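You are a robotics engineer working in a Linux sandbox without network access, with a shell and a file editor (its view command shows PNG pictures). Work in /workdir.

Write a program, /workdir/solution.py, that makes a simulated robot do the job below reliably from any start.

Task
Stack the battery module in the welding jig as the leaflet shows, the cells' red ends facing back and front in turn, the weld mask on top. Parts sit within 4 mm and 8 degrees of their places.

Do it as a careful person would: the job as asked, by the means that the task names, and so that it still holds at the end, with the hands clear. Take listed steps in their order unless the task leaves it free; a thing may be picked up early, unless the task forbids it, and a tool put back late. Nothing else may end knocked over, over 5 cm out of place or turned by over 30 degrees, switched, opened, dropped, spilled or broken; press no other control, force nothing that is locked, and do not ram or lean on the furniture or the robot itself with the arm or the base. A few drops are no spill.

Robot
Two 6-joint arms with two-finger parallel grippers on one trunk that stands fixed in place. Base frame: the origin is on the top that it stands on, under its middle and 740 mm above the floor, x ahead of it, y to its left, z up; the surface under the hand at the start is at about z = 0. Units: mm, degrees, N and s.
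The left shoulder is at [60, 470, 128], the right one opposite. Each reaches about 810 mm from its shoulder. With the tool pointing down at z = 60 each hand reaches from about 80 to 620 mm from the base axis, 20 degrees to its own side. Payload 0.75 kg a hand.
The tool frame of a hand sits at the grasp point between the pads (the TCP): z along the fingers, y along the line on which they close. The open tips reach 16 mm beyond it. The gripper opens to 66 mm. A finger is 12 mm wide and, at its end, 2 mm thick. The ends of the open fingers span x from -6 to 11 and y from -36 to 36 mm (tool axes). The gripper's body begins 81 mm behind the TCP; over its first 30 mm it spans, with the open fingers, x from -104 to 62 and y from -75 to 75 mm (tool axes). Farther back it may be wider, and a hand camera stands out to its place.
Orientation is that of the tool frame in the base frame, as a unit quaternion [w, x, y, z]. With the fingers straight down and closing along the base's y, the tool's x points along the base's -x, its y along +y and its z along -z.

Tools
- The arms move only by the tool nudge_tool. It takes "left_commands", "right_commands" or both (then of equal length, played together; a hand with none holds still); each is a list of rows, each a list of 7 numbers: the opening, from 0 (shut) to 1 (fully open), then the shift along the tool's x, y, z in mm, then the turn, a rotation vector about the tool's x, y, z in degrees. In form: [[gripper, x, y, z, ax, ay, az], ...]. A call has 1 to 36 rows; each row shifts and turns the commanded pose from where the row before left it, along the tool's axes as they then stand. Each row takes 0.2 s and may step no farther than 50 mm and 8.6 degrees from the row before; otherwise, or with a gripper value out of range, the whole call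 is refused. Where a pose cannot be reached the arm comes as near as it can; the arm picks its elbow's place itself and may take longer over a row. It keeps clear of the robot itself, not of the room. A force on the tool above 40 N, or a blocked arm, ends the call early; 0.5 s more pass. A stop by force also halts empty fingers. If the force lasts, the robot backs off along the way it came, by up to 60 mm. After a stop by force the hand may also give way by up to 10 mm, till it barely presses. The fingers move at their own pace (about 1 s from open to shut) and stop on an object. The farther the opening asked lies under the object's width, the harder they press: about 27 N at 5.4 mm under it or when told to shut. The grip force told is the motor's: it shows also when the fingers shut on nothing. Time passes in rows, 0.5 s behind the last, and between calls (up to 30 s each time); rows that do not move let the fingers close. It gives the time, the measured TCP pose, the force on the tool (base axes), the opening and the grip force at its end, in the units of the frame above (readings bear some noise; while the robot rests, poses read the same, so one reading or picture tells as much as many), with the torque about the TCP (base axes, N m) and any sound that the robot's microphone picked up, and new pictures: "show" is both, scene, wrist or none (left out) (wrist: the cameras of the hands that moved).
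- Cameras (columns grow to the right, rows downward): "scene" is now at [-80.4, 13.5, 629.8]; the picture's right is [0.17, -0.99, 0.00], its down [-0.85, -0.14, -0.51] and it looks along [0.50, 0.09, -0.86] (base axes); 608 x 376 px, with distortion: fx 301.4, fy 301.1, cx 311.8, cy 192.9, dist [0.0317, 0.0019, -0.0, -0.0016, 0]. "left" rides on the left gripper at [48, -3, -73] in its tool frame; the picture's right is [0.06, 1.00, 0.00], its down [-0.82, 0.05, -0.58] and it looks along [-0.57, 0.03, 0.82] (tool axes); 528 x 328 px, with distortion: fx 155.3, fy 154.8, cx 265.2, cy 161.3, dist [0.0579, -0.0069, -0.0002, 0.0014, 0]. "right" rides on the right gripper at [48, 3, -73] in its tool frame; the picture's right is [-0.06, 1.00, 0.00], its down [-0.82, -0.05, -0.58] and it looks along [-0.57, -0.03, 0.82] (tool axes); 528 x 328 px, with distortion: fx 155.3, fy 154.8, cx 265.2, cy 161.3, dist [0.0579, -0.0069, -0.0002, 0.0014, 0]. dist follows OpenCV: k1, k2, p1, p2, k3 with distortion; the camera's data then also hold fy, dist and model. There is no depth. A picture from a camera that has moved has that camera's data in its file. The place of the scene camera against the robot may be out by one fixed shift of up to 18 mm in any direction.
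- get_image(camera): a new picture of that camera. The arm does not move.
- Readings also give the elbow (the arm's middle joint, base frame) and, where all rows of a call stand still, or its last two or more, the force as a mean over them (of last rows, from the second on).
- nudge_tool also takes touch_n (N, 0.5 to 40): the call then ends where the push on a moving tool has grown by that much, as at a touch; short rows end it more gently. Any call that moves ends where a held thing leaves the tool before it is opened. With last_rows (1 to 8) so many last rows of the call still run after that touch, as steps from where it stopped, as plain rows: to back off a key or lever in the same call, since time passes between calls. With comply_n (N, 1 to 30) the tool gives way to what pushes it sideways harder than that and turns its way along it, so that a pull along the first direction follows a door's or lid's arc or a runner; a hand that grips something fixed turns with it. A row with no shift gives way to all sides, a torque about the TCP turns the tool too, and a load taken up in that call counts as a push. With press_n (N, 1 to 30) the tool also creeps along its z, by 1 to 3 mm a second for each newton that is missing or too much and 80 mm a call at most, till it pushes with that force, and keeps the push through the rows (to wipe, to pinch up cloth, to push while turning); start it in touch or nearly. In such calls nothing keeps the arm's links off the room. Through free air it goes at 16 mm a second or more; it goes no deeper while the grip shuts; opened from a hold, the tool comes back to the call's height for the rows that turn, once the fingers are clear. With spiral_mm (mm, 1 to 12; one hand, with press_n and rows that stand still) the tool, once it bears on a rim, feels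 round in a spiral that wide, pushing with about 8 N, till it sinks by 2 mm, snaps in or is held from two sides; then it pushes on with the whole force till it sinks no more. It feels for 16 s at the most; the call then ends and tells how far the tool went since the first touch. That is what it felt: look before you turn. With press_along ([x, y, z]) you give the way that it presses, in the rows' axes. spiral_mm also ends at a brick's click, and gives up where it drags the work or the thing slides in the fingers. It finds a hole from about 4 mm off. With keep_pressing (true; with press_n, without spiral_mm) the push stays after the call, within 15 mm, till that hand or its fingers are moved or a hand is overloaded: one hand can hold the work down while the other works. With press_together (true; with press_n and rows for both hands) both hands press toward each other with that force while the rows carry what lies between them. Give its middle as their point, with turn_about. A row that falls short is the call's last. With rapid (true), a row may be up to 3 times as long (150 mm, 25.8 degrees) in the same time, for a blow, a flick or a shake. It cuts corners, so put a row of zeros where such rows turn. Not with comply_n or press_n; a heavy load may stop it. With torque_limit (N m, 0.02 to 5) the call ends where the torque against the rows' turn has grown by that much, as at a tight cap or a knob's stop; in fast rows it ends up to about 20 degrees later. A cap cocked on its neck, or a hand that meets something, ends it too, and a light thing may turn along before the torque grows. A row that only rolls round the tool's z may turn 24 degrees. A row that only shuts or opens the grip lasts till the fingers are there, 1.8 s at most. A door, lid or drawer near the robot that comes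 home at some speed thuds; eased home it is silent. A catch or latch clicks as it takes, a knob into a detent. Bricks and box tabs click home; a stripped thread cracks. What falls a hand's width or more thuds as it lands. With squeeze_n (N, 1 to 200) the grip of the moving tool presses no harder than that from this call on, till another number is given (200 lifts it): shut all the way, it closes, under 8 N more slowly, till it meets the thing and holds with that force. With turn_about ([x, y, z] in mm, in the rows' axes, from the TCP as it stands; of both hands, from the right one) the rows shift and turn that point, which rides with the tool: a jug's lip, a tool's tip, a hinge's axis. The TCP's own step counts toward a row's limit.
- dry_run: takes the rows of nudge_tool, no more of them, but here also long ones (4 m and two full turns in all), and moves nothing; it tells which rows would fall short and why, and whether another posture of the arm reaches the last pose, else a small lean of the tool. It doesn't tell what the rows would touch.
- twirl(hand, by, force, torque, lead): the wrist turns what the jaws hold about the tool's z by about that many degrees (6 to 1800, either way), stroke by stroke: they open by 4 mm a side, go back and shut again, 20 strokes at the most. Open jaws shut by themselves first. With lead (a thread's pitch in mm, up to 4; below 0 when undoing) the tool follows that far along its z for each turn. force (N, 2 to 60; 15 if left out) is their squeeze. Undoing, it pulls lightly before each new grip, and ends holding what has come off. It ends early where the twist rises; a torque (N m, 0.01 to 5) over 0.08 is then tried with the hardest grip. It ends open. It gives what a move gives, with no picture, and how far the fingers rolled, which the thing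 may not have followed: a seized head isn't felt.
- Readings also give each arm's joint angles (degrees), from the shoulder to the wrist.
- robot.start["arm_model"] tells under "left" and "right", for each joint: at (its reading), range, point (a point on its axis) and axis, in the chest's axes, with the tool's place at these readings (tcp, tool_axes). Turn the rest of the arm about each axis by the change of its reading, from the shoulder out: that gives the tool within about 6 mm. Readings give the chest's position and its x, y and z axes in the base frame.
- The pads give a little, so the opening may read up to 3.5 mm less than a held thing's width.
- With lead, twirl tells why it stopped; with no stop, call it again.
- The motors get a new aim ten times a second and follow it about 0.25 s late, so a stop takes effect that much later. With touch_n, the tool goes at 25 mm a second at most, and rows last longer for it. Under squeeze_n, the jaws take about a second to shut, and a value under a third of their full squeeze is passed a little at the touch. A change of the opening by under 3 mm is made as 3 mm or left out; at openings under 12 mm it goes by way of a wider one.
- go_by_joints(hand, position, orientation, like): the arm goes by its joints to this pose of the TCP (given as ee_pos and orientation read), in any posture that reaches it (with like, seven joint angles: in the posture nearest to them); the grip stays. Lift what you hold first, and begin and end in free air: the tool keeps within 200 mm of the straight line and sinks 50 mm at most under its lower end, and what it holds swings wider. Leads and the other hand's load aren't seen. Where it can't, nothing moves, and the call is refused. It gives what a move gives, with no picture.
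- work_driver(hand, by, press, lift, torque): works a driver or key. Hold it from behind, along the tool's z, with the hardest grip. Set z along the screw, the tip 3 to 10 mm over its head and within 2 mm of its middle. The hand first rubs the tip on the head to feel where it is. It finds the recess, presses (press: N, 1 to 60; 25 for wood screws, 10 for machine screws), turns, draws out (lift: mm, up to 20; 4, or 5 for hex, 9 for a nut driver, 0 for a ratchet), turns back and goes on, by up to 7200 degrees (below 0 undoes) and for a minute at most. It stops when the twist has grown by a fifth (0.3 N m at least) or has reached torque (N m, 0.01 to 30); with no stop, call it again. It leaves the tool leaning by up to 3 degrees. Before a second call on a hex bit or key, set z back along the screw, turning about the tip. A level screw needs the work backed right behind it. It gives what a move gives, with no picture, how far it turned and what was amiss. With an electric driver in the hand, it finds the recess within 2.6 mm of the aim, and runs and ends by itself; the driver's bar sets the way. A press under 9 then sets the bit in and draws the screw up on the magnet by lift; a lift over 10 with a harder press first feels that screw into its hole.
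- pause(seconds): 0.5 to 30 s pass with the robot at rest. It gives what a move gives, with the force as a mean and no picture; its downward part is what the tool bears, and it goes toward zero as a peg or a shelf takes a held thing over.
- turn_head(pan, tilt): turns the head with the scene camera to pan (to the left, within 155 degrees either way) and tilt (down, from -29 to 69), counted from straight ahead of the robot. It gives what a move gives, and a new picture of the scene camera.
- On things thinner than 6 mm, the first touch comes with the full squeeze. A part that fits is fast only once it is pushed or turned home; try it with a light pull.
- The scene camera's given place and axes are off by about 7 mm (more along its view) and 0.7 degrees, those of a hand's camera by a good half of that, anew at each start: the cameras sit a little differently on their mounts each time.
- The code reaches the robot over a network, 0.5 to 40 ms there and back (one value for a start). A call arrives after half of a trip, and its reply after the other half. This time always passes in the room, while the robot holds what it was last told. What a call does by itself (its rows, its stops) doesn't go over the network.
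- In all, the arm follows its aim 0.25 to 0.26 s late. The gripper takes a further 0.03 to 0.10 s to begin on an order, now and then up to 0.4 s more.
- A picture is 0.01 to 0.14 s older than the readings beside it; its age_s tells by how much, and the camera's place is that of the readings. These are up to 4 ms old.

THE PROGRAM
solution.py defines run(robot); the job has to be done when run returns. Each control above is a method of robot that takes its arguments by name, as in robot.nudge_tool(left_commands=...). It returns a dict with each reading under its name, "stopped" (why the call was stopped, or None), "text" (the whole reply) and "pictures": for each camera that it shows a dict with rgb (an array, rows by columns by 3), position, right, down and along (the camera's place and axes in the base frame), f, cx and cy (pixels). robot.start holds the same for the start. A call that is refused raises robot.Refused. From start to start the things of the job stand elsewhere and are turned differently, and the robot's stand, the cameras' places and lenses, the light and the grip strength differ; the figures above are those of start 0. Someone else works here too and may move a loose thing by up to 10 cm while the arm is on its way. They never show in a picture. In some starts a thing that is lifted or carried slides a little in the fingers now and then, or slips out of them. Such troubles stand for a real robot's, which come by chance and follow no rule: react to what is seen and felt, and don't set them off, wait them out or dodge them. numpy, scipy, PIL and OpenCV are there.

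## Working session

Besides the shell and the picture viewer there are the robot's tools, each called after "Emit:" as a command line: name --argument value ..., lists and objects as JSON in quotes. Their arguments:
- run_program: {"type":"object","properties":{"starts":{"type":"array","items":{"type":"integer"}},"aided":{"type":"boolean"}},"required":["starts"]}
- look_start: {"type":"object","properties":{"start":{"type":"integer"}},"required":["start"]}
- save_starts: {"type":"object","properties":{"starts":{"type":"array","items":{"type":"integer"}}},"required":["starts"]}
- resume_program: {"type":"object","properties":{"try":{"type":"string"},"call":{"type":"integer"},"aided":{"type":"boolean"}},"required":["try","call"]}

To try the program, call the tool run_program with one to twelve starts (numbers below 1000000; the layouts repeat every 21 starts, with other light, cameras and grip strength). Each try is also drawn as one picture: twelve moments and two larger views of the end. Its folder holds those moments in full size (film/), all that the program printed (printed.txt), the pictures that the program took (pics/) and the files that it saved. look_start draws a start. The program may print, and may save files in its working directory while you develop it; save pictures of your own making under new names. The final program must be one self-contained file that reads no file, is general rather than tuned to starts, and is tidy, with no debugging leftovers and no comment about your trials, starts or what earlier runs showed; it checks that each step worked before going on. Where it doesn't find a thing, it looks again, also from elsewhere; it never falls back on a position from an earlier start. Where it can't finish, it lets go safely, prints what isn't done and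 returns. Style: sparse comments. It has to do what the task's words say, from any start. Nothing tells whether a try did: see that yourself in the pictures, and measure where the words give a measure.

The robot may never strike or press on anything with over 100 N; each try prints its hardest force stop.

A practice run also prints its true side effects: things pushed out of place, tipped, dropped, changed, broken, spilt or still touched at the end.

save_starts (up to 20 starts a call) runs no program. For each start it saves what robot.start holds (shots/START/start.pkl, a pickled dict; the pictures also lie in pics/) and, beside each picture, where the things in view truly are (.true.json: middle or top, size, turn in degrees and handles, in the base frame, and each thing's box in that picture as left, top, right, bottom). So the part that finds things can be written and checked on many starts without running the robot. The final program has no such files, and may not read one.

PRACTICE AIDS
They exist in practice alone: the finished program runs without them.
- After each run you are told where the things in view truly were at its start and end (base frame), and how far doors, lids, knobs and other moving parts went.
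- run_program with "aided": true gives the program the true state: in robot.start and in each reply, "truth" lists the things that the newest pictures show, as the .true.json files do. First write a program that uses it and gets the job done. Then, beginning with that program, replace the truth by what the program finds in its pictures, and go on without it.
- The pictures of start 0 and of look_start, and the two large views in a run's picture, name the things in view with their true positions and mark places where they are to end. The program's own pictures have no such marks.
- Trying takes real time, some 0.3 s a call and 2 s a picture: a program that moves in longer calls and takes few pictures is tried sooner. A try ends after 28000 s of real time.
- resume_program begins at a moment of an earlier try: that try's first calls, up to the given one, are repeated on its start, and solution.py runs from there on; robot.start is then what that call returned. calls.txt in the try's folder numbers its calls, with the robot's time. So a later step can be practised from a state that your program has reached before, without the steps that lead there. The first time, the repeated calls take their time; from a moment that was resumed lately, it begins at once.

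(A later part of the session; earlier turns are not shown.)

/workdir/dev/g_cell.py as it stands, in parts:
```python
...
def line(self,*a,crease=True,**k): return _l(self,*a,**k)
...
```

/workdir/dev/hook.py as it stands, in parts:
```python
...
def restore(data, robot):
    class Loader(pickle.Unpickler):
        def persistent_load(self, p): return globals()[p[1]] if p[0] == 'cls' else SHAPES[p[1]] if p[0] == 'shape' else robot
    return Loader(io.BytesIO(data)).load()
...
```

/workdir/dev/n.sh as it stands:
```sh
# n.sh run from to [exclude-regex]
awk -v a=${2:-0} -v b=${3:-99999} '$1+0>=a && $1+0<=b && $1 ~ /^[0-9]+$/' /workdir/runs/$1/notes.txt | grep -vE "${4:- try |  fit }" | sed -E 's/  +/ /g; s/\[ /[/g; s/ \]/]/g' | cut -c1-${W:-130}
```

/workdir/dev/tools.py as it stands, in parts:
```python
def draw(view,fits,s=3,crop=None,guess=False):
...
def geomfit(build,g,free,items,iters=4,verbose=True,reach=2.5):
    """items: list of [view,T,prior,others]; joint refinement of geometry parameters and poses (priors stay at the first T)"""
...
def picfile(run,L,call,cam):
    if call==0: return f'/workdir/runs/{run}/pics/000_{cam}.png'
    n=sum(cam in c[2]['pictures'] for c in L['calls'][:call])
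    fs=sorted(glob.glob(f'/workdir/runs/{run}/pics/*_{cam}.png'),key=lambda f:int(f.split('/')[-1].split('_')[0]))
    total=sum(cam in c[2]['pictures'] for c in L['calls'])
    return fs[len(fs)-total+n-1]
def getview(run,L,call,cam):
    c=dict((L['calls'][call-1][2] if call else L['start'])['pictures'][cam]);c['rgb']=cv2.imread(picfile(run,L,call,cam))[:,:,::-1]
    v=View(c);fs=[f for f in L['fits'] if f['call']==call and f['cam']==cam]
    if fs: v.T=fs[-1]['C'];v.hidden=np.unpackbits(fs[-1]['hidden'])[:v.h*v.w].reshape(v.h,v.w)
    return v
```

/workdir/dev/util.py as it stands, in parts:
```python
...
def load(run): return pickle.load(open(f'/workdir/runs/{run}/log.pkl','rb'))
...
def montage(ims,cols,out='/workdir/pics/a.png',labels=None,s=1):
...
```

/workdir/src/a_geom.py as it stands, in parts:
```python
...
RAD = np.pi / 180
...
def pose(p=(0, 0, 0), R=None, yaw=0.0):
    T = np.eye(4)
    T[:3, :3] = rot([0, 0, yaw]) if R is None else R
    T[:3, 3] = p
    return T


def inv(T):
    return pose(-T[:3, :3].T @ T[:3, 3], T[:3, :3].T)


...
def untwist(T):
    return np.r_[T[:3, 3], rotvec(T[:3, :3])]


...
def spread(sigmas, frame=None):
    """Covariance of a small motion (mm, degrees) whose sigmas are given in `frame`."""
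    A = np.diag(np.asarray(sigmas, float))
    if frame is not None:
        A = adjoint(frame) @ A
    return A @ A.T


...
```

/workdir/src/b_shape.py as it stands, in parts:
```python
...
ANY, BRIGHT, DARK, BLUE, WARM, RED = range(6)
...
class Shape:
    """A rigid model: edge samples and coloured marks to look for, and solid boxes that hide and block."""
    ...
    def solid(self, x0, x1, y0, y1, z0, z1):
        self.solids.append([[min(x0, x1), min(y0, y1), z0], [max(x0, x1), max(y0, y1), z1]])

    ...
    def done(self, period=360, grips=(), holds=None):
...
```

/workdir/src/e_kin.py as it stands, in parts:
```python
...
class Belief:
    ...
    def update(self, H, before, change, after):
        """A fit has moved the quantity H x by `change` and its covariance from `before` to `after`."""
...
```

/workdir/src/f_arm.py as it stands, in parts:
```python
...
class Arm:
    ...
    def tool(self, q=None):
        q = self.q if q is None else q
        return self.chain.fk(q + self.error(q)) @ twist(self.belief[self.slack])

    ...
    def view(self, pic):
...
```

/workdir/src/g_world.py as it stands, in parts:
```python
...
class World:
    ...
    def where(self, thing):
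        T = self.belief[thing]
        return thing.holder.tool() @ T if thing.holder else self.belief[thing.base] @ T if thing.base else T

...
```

View /workdir/pics/a.png

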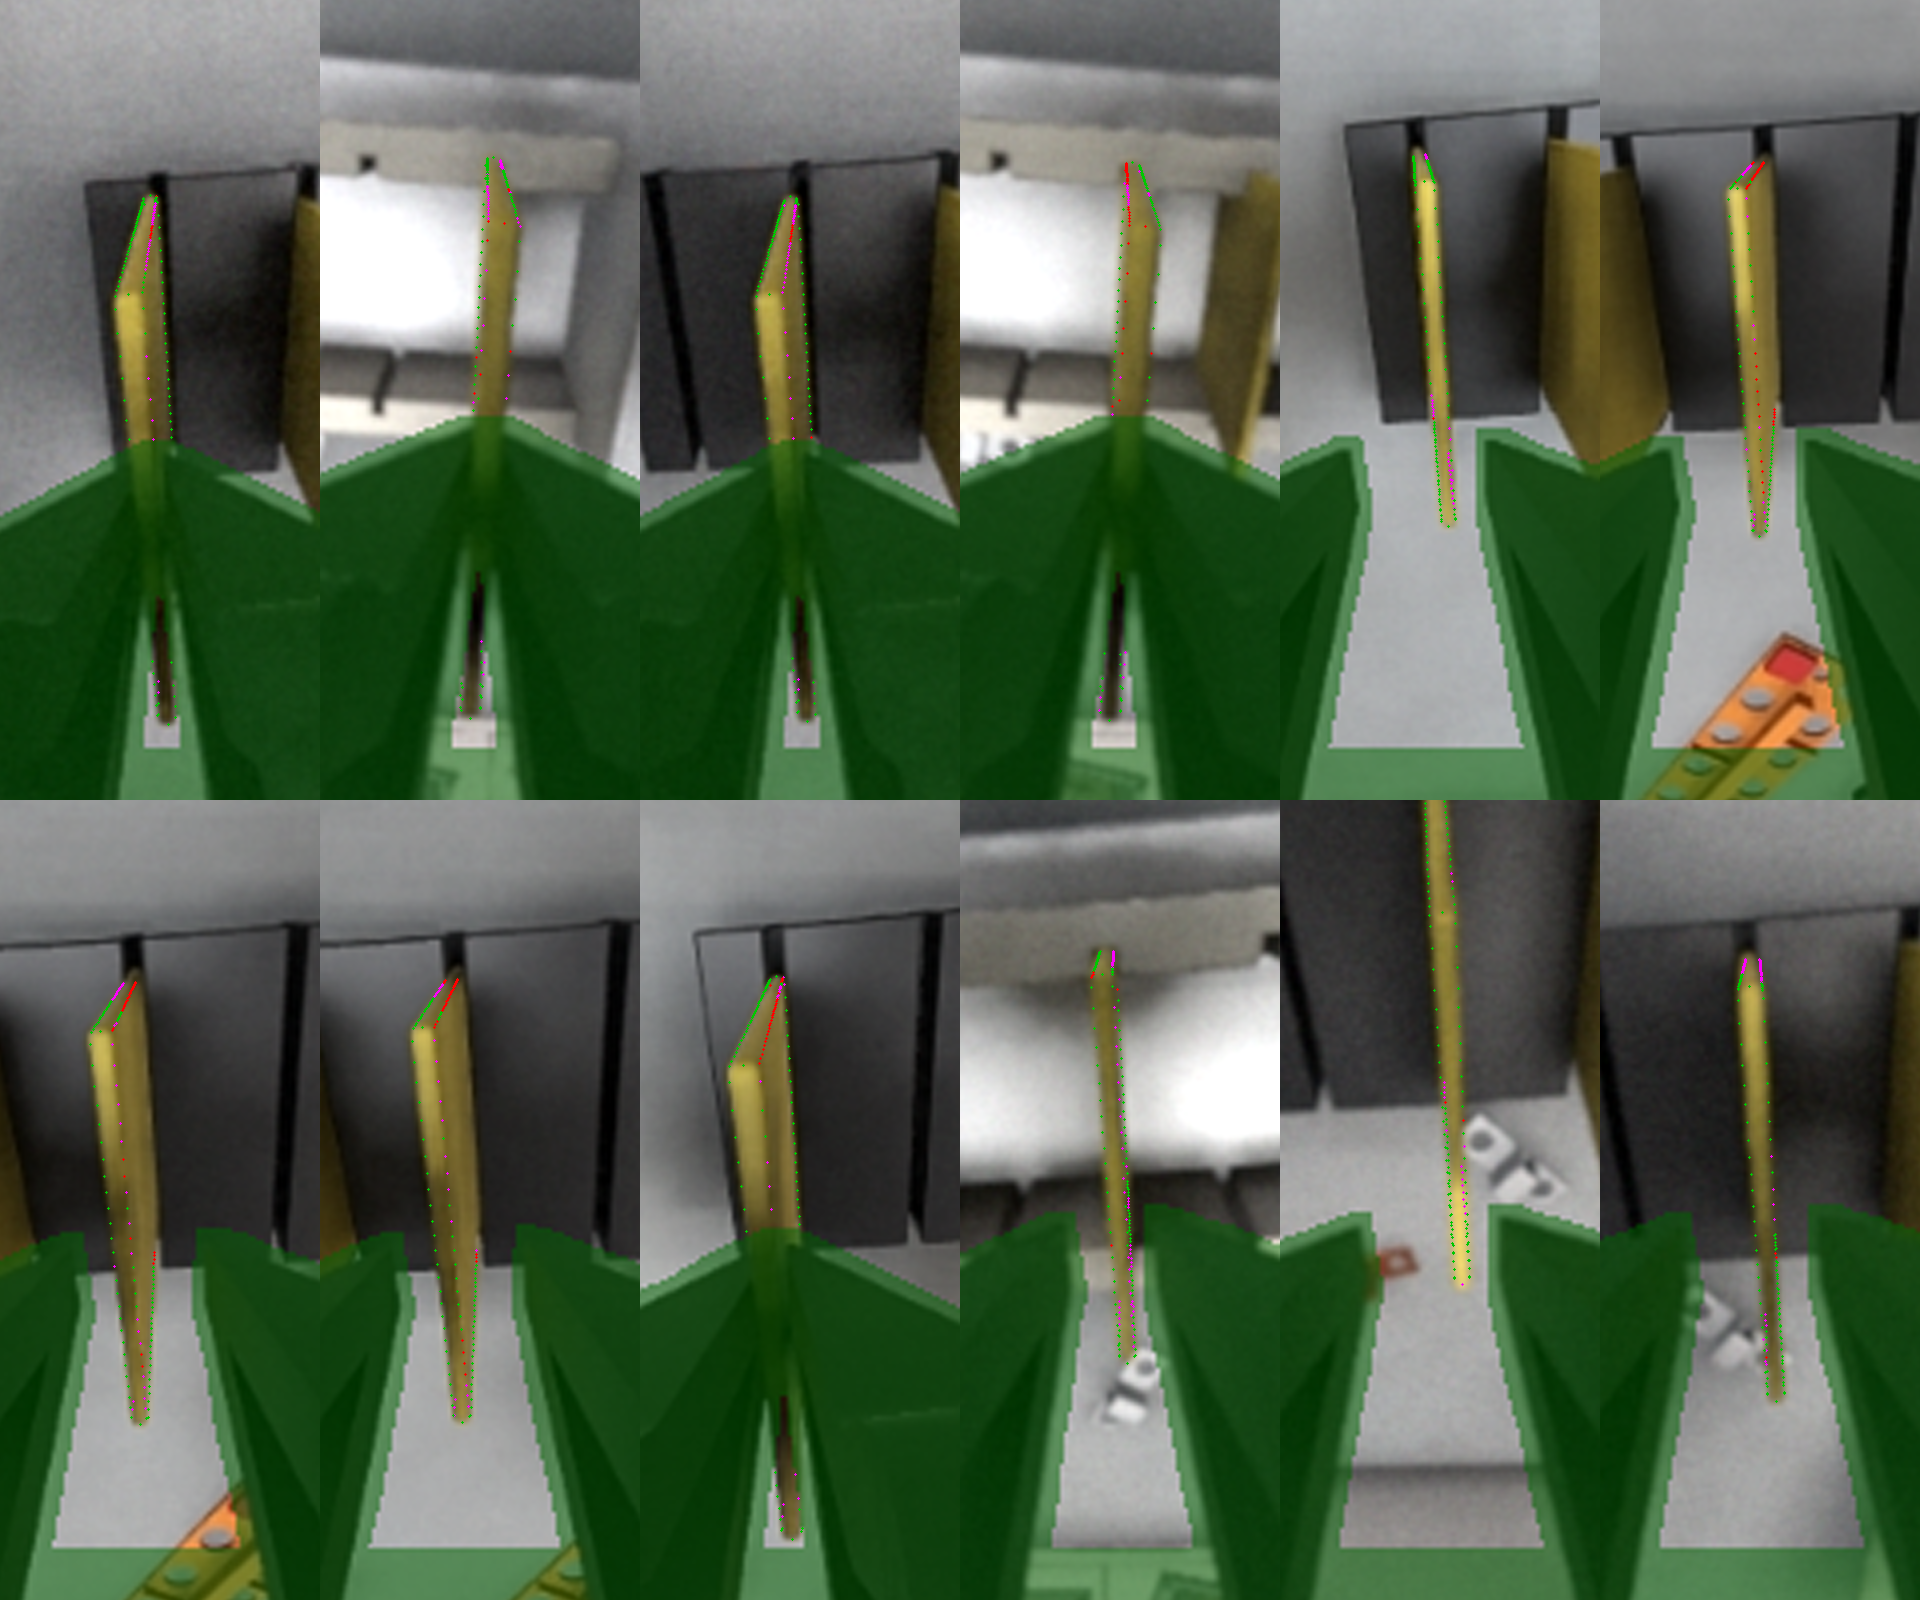

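```bash
cd /workdir; python - <<'E'
import json,glob,numpy as np
R={}
for f in sorted(glob.glob('shots/*/pics/*.true.json')):
    d=json.load(open(f))
    d=d if isinstance(d,list) else d.get('things',d)
    for t in d: R.setdefault(t['name'],[]).append(t.get('centre',t.get('top')))
for k,v in R.items(): print(k,np.min(v,0),np.max(v,0))
E
cat dev/core.py dev/fake.py dev/t_plan.py dev/pall.sh; W=150 bash dev/n.sh 015_start24 0 97 ' try |  fit ' | head -50
```

```text
small battery cell [220. 145.  65.] [472. 457.  65.]
insulating plate [ 286. -491.   57.] [ 439. -117.   57.]
link carrier [  10. -476.    7.] [ 275. -233.    7.]
cell link [  10. -552.    8.] [503. 172.   8.]
import sys,pickle,json,time,glob
sys.path.insert(0,'/workdir/dev')
for f in sorted(glob.glob('/workdir/src/*.py')): exec(compile(open(f).read(),f,'exec'))
exec(open("/workdir/dev/hook.py").read())
from util import load,pics,montage,zoom,start,plot
np.set_printoptions(precision=2,suppress=True,linewidth=200)
exec(open('/workdir/dev/tools.py').read())
from core import *
class Fake:
    """ideal arms, blind: for testing the planning"""
    class Refused(Exception): pass
    def __init__(s,i):
        s.start=start(i);s.d={k:v for k,v in s.start.items()};s.n=0
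        s.ch={h:Chain(s.start['arm_model'][h],np.array(s.start['chest position'],float)) for h in('left','right')}
        s.q={h:np.array(s.start[h+'_joint angles'])[JOINTS] for h in s.ch};s.rows=0;s.thick=0
    def nudge_tool(s,show=None,**k):
        for h in s.ch:
            for r in k.get(h+'_commands',[]):
                assert norm(r[1:4])<=50 and norm(r[4:])<=8.6,r
                q=s.ch[h].solve(s.ch[h].fk(s.q[h])@twist(np.array(r[1:])),s.q[h]);assert q is not None
                s.q[h]=q;T=s.ch[h].fk(q);x,y,z,w=Rotation.from_matrix(T[:3,:3]).as_quat();s.rows+=1
                s.d.update({h+'_ee_pos':T[:3,3],h+'_orientation':[w,x,y,z],h+'_joint angles':np.insert(q,2,0),h+'_gripper_width':max(r[0]*66,s.thick)})
        s.n+=1
        return dict(s.d)
    def turn_head(s,**k): return dict(s.d)
from fake import *
def truth(i):
    out=[]
    for c in('scene','left','right'):
        for t in json.load(open(f'/workdir/shots/{i}/pics/000_{c}.true.json'))['things']:
            if t['centre'] not in [o['centre'] for o in out]: out.append(t)
    return out
import core
core.checkpoint=lambda job:None
def one(i):
    NOTES.clear();r=Fake(i);job=Job(r);w=job.world
    real=World.see
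    World.see=lambda self,view,thing,*a,**k: real(self,view,thing,*a,**k) if isinstance(view.source,Head) else True
    Arm.look=lambda self:type('V',(),dict(source=self))()
    def search(things,near=None):
        for t in truth(i):
            k={'cell link':'link','black end lug':'black link','red end lug':'red link'}.get(t['name'])
            th=next((x for x in things if x.lost and x.kind==k),None)
            if th: w.locate(th,pose([*t['centre'][:2],0],yaw=t['yaw']+90),ROUGH)
    job.search=search
    oc=job.carry;out=[]
    def carry(o,p):
        job.cur=p;r.thick=o[3].thick;out.append(f"{o[1].kind[:2]}{o[2].hand[0]}{'' if p is job.todo[0][1] else '*'}{o[0]:.0f}/{tilt_of(o[3].T@pose(R=DOWN)):.0f}{'x' if o[3].thick==14.8 else ''}{'s' if o[3].skew else ''}");oc(o,p)
    job.carry=carry;t=time.time();ob=job.fill
    def recover(tr): raise tr
    job.recover=recover;job.search=lambda things,near=None:search(things) if len(things)>1 else None
    def fill(k,p):
        try: ob(k,p)
        except Trouble as e:
            if 'was found' in str(e): return
            if 'no hand' in str(e): out.append('!!'+k);return
            raise
    job.fill=fill
    try: job.work()
    except Trouble as e: out.append(str(e));traceback.print_exc(limit=-3)
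    World.see=real
    print(i,untwist(job.belief[job.jig])[:2].round(),' '.join(o for o in out if not re.match(r'(pl|ce|li|ca|ma)[lr]\d/0',o)),'calls',r.n,int(time.time()-t),'s',flush=True)
    return job
import re
if __name__=='__main__':
    for i in map(int,sys.argv[1:]): one(i)
cd /workdir/dev; export OMP_NUM_THREADS=1 OPENBLAS_NUM_THREADS=1
(timeout 560 python t_plan.py $1 > /tmp/p1.txt 2>&1 & timeout 560 python t_plan.py $2 > /tmp/p2.txt 2>&1; wait; cat /tmp/p1.txt /tmp/p2.txt | grep -v '^ ' | grep -v Trace| cut -c1-260)
3 jig 0.57 261.10
3 sweep tray 0.63 [390. 337. 0. 0. 0. -4.]
3 sweep rack 0.72 [405. -257. 0. 0. 0. 0.]
3 sweep carrier 1.00 [204. -293. 0. 0. 0. 0.]
3 sweep mask 1.00 [213. 367. 0. 0. 0. 168.]
13 offsets left 5 [0.4 -0. -0.4 -0.9 0.3 0.4] [247.8 19.9 -0.2 -0. -0. 0.]
24 offsets right 5 [0.4 -0.4 0. -0.3 -1.5 5.] [249.8 20.4 -0.2 -0. -0. 0.3]
26 leads link 1.00 [30. -182.] link 1.00 [378. -20.] link 0.96 [201. -602.] link 0.89 [213. 625.] link 0.86 [552. -323.] link 0.86 [582. -584.] link 0
28 confirm link 0.52 103.52 0.90 [36.6 -178.4 0. 0. 0. 16.6]
30 confirm link 0.54 112.15 0.85 [379.2 -15.5 0. 0. 0. 57.]
33 confirm black link 0.73 121.57 1.00 [14.2 150. 0. 0. 0. 164.2]
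36 confirm link 0.28 98.90 0.15 [168.7 -583. 0. 0. 0. 72.4]
36 confirm link 0.07 106.18 0.11 [229.9 -585.5 0. -0. -0. -178.9]
39 confirm link 0.18 122.69 0.42 [184.6 627.4 0. 0. 0. 90.2]
39 confirm link 0.17 96.37 0.51 [245.8 627.7 0. 0. 0. 90.5]
42 confirm link 0.70 116.45 0.02 [545.2 -318.5 0. 0. 0. 14.3]
42 confirm link 0.27 83.00 0.41 [517.2 -364.6 0. 0. 0. 92.2]
44 confirm link 0.16 98.75 0.08 [588.2 -600.2 0. 0. 0. 0.5]
44 confirm link 0.08 122.57 -0.01 [547.9 -600.6 0. 0. 0. 1.1]
46 confirm link 0.37 57.46 0.14 [486.1 -119.3 0. 0. 0. -3.1]
46 confirm link 0.37 50.65 0.13 [483.2 -172.3 0. 0. 0. -2.9]
49 confirm red link 0.76 111.68 1.00 [545.4 -318.6 0. 0. 0. 14.4]
52 leads link 0.88 [471. -149.] link 0.75 [474. -113.] link 0.73 [477. -62.] link 0.65 [480. 10.] link 0.60 [477. -29.] link 0.57 [480. 43.] link 0.54
55 confirm link 0.42 52.71 0.05 [487.7 -83.5 0. 0. 0. -3.3]
55 confirm link 0.31 64.00 0.43 [486.2 -46.2 0. 0. 0. -3.]
58 confirm link 0.22 64.37 0.38 [487.9 -0.2 0. 0. 0. -2.]
58 confirm link 0.48 52.07 0.18 [490.6 -25. 0. 0. 0. -2.7]
61 confirm link 0.41 53.78 0.10 [488.9 -53.6 0. 0. 0. -3.5]
61 confirm link 0.36 62.10 0.56 [489.2 12.8 0. 0. 0. -3.2]
64 confirm link 0.29 70.80 0.55 [487.9 -1.3 0. 0. 0. -1.4]
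64 confirm link 0.26 57.30 0.54 [492.2 79. 0. 0. 0. -3.5]
69 leads link 0.80 [477. -98.] link 0.78 [474. -173.] link 0.69 [474. -134.] link 0.57 [477. -11.] link 0.53 [480. 37.] link 0.50 [480. 121.] link 0.4
73 confirm link 0.25 64.63 0.06 [481.8 -161.1 0. 0. 0. -3.]
73 confirm link 0.31 67.19 0.06 [483.4 -130.6 0. 0. 0. -3.1]
78 leads link 0.67 [489. 142.] link 0.59 [570. 628.] link 0.41 [492. 175.] link 0.34 [537. 625.] link 0.34 [495. 229.] link 0.24 [534. 244.] link 0.22
80 confirm link 0.08 104.43 0.34 [603. 636.4 0. 0. 0. 114.3]
80 confirm link 0.26 76.25 -0.16 [560.3 613.4 0. 0. 0. 90.1]
83 confirm link 0.64 36.31 0.29 [503.3 203.4 0. 0. 0. -3.1]
86 confirm link 0.10 98.96 0.42 [561.7 630.2 0. 0. 0. 113.2]
86 confirm link 0.17 126.70 0.40 [510.6 627.7 0. 0. 0. 90.3]
90 confirm link 0.19 88.55 0.53 [476.8 628.2 0. 0. 0. 91.]
90 confirm link 0.19 120.54 0.49 [411.4 627.7 0. 0. 0. 90.3]
93 leads link 1.00 [486. -263.] link 0.99 [495. -377.] link 0.61 [474. -173.] link 0.57 [483. 13.] link 0.49 [477. -140.] link 0.49 [480. -104.] link 
95 confirm link 0.71 101.69 0.97 [491.2 -259.1 0. 0. 0. 138.3]
97 confirm link 0.74 106.33 0.86 [501.6 -382.1 0. 0. 0. 1.8]
97 checkpoint 20
97 carry plate right 3.82 [0. -32.3 12. 0. 0. 0.] lean 0.00 3 0.00
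```

```bash
cd /workdir/dev; python - <<'E'
from core import *
run='015_start24';L=load(run)
ims=[];lab=[]
for c in (52,55,69,83,36,39):
    cam=list(L['calls'][c-1][2]['pictures'])[0]
    ims.append(cv2.imread(picfile(run,L,c,cam))[:,:,::-1]);lab.append(c)
montage(ims,3,labels=lab,s=1.2)
job=restore(L['states'][97],None) if False else None
E
python - <<'E'
import pickle,sys,io
sys.path.insert(0,'/workdir/dev')
import core
from core import *
L=load('015_start24')
job=core.restore(L['states'][97],None)
for t in job.world.things:
    if not t.base: print(t.kind,untwist(job.world.where(t)),t.lost)
E
```

```text
stand [0. 0. 0. 0. 0. 0.] False
jig [249.78  20.25  -0.34  -0.03  -0.01   0.32] False
leaflet [494.  -2.   0.   0.   0.  -2.] False
tray [390.38 343.95   0.06   0.01  -0.02  -2.94] False
rack [ 409.28 -251.83   -0.05    0.01   -0.01    2.97] False
carrier [ 204.28 -286.13    0.06   -0.05   -0.02   -0.21] False
mask [217.05 377.59   0.09   0.    -0.01 169.09] False
link [  36.53 -178.39   -0.25   -0.02   -0.04   16.6 ] False
link [379.12 -15.62  -0.05   0.05   0.    56.86] False
link [503.3  205.52   0.05   0.    -0.04  -3.12] False
link [ 491.28 -259.01   -0.03   -0.01    0.07  138.26] False
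link [ 501.64 -382.08    0.09   -0.06    0.02    1.83] False
black link [ 14.13 149.94   0.16   0.01  -0.08 164.21] False
red link [ 545.28 -318.55    0.38   -0.01    0.02   14.38] False
```

View /workdir/pics/a.png

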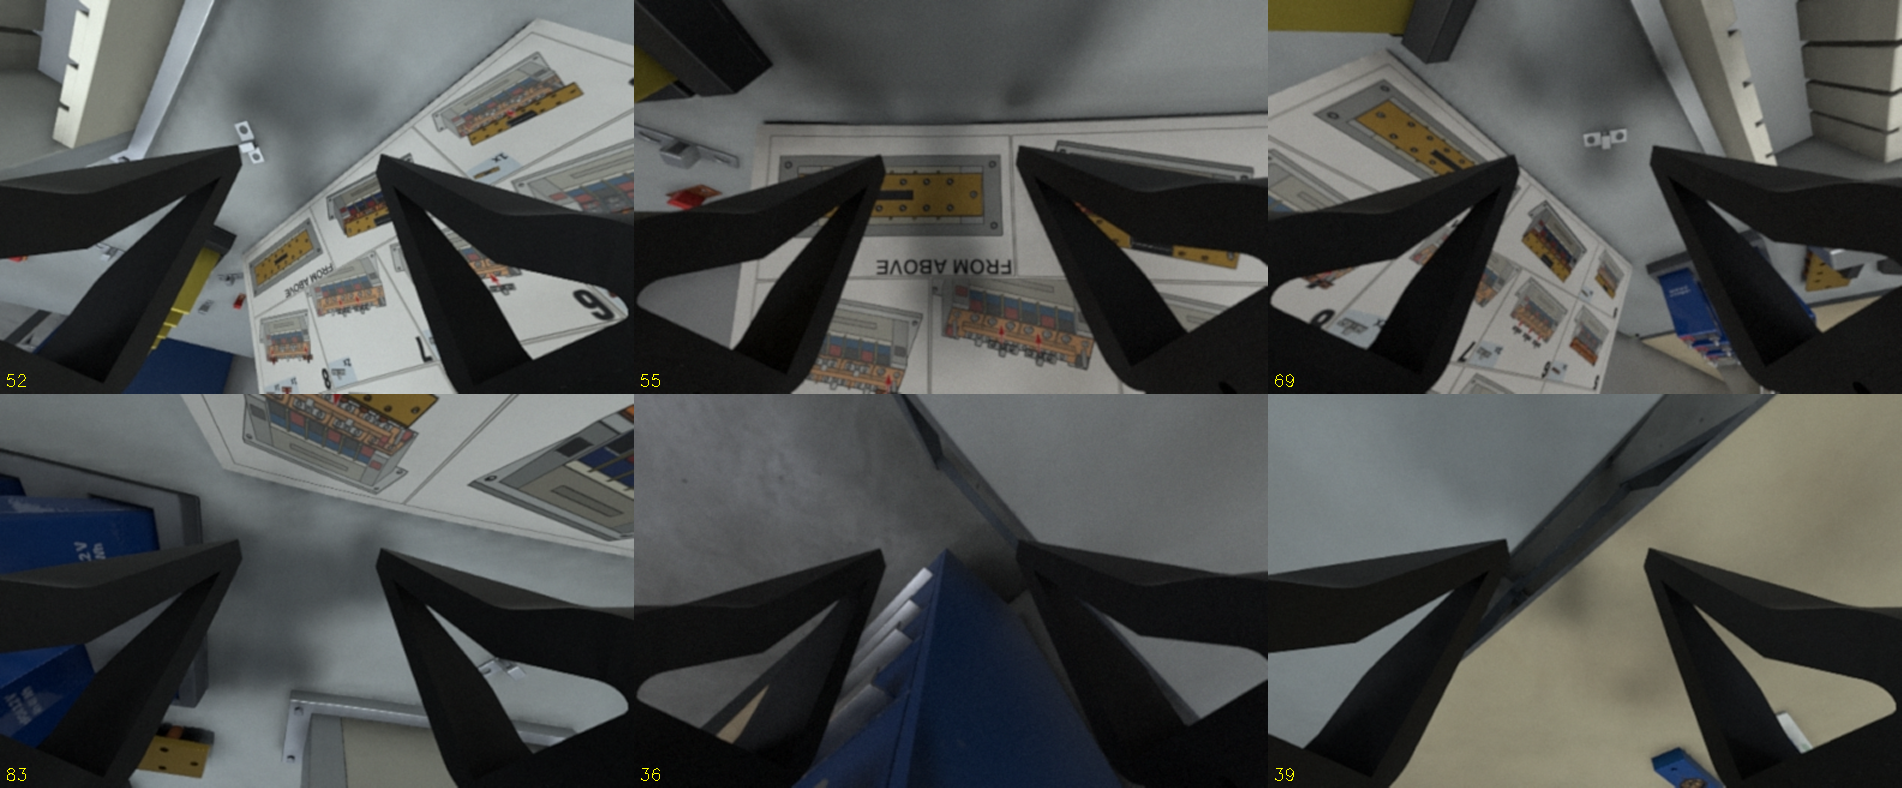

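```bash
cd /workdir/dev; cat > g_leaf.py <<'E'
from core import *
def leaf(g):
    globals().update(g);s=Shape(8);t=np.tan(A*RAD)
    s.solid(100,101,0,1,0,1)
    s.line((0,-W,Z),(0,W,Z),(-1,0,0),BRIGHT)
    for e in (-1,1): s.line((0,e*W,Z),(250*t,e*W,Z+250),(0,e,0),ANY)
    return s.done()
run='015_start24';L=load(run)
job=restore(L['states'][97],None)
items=[]
for c in (3,26,52,55,58,64,69,73,78,83):
    cam=list(L['calls'][c-1][2]['pictures'])[0];v=getview(run,L,c,cam)
    if cam!='scene':
        arm=job.arms[cam=='right'];q=[a for a in L['arms'] if a['call']==c][0]['q'];v.T=arm.tool(q)@job.belief[arm.mount]
    items.append([v,inv(v.T)@pose([484,0,0],yaw=-3),spread([3,3,.5,.2,.2,.5]),()])
g,fits=geomfit(leaf,dict(W=226,Z=2,A=32),['W','Z','A'],items,6,reach=4)
for f in fits: print(untwist(f.view.T@f.T))
montage([draw(f.view,[f],1)[:328,:528] for f in fits[1:]],3)
E
python g_leaf.py
```

```text
W=224.74(0.75) Z=3.31(0.89) A=31.58(0.29)
  scores [0.53 0.53 0.54 0.55 0.84 0.64 0.54 0.28 0.5  0.78]
W=223.71(0.76) Z=4.26(0.83) A=30.00(0.20)
  scores [0.55 0.57 0.56 0.55 0.84 0.7  0.69 0.29 0.7  0.79]
[483.45   0.    -0.01   0.03   0.    -3.12]
[492.89   1.38   0.24   0.02   0.    -3.08]
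[482.24  -0.76  -0.08   0.02   0.01  -3.06]
[483.11   2.04  -0.1    0.05   0.01  -3.04]
[482.35  -0.66  -0.07  -0.04   0.    -2.83]
[482.43  -0.7   -0.06  -0.02   0.03  -2.92]
[483.23   6.58  -0.09   0.07   0.03  -2.92]
[482.22  -3.28   0.02   0.    -0.01  -3.14]
[482.94   2.99  -0.08  -0.05   0.    -3.05]
[485.19   5.51   0.07   0.03  -0.01  -3.03]
```

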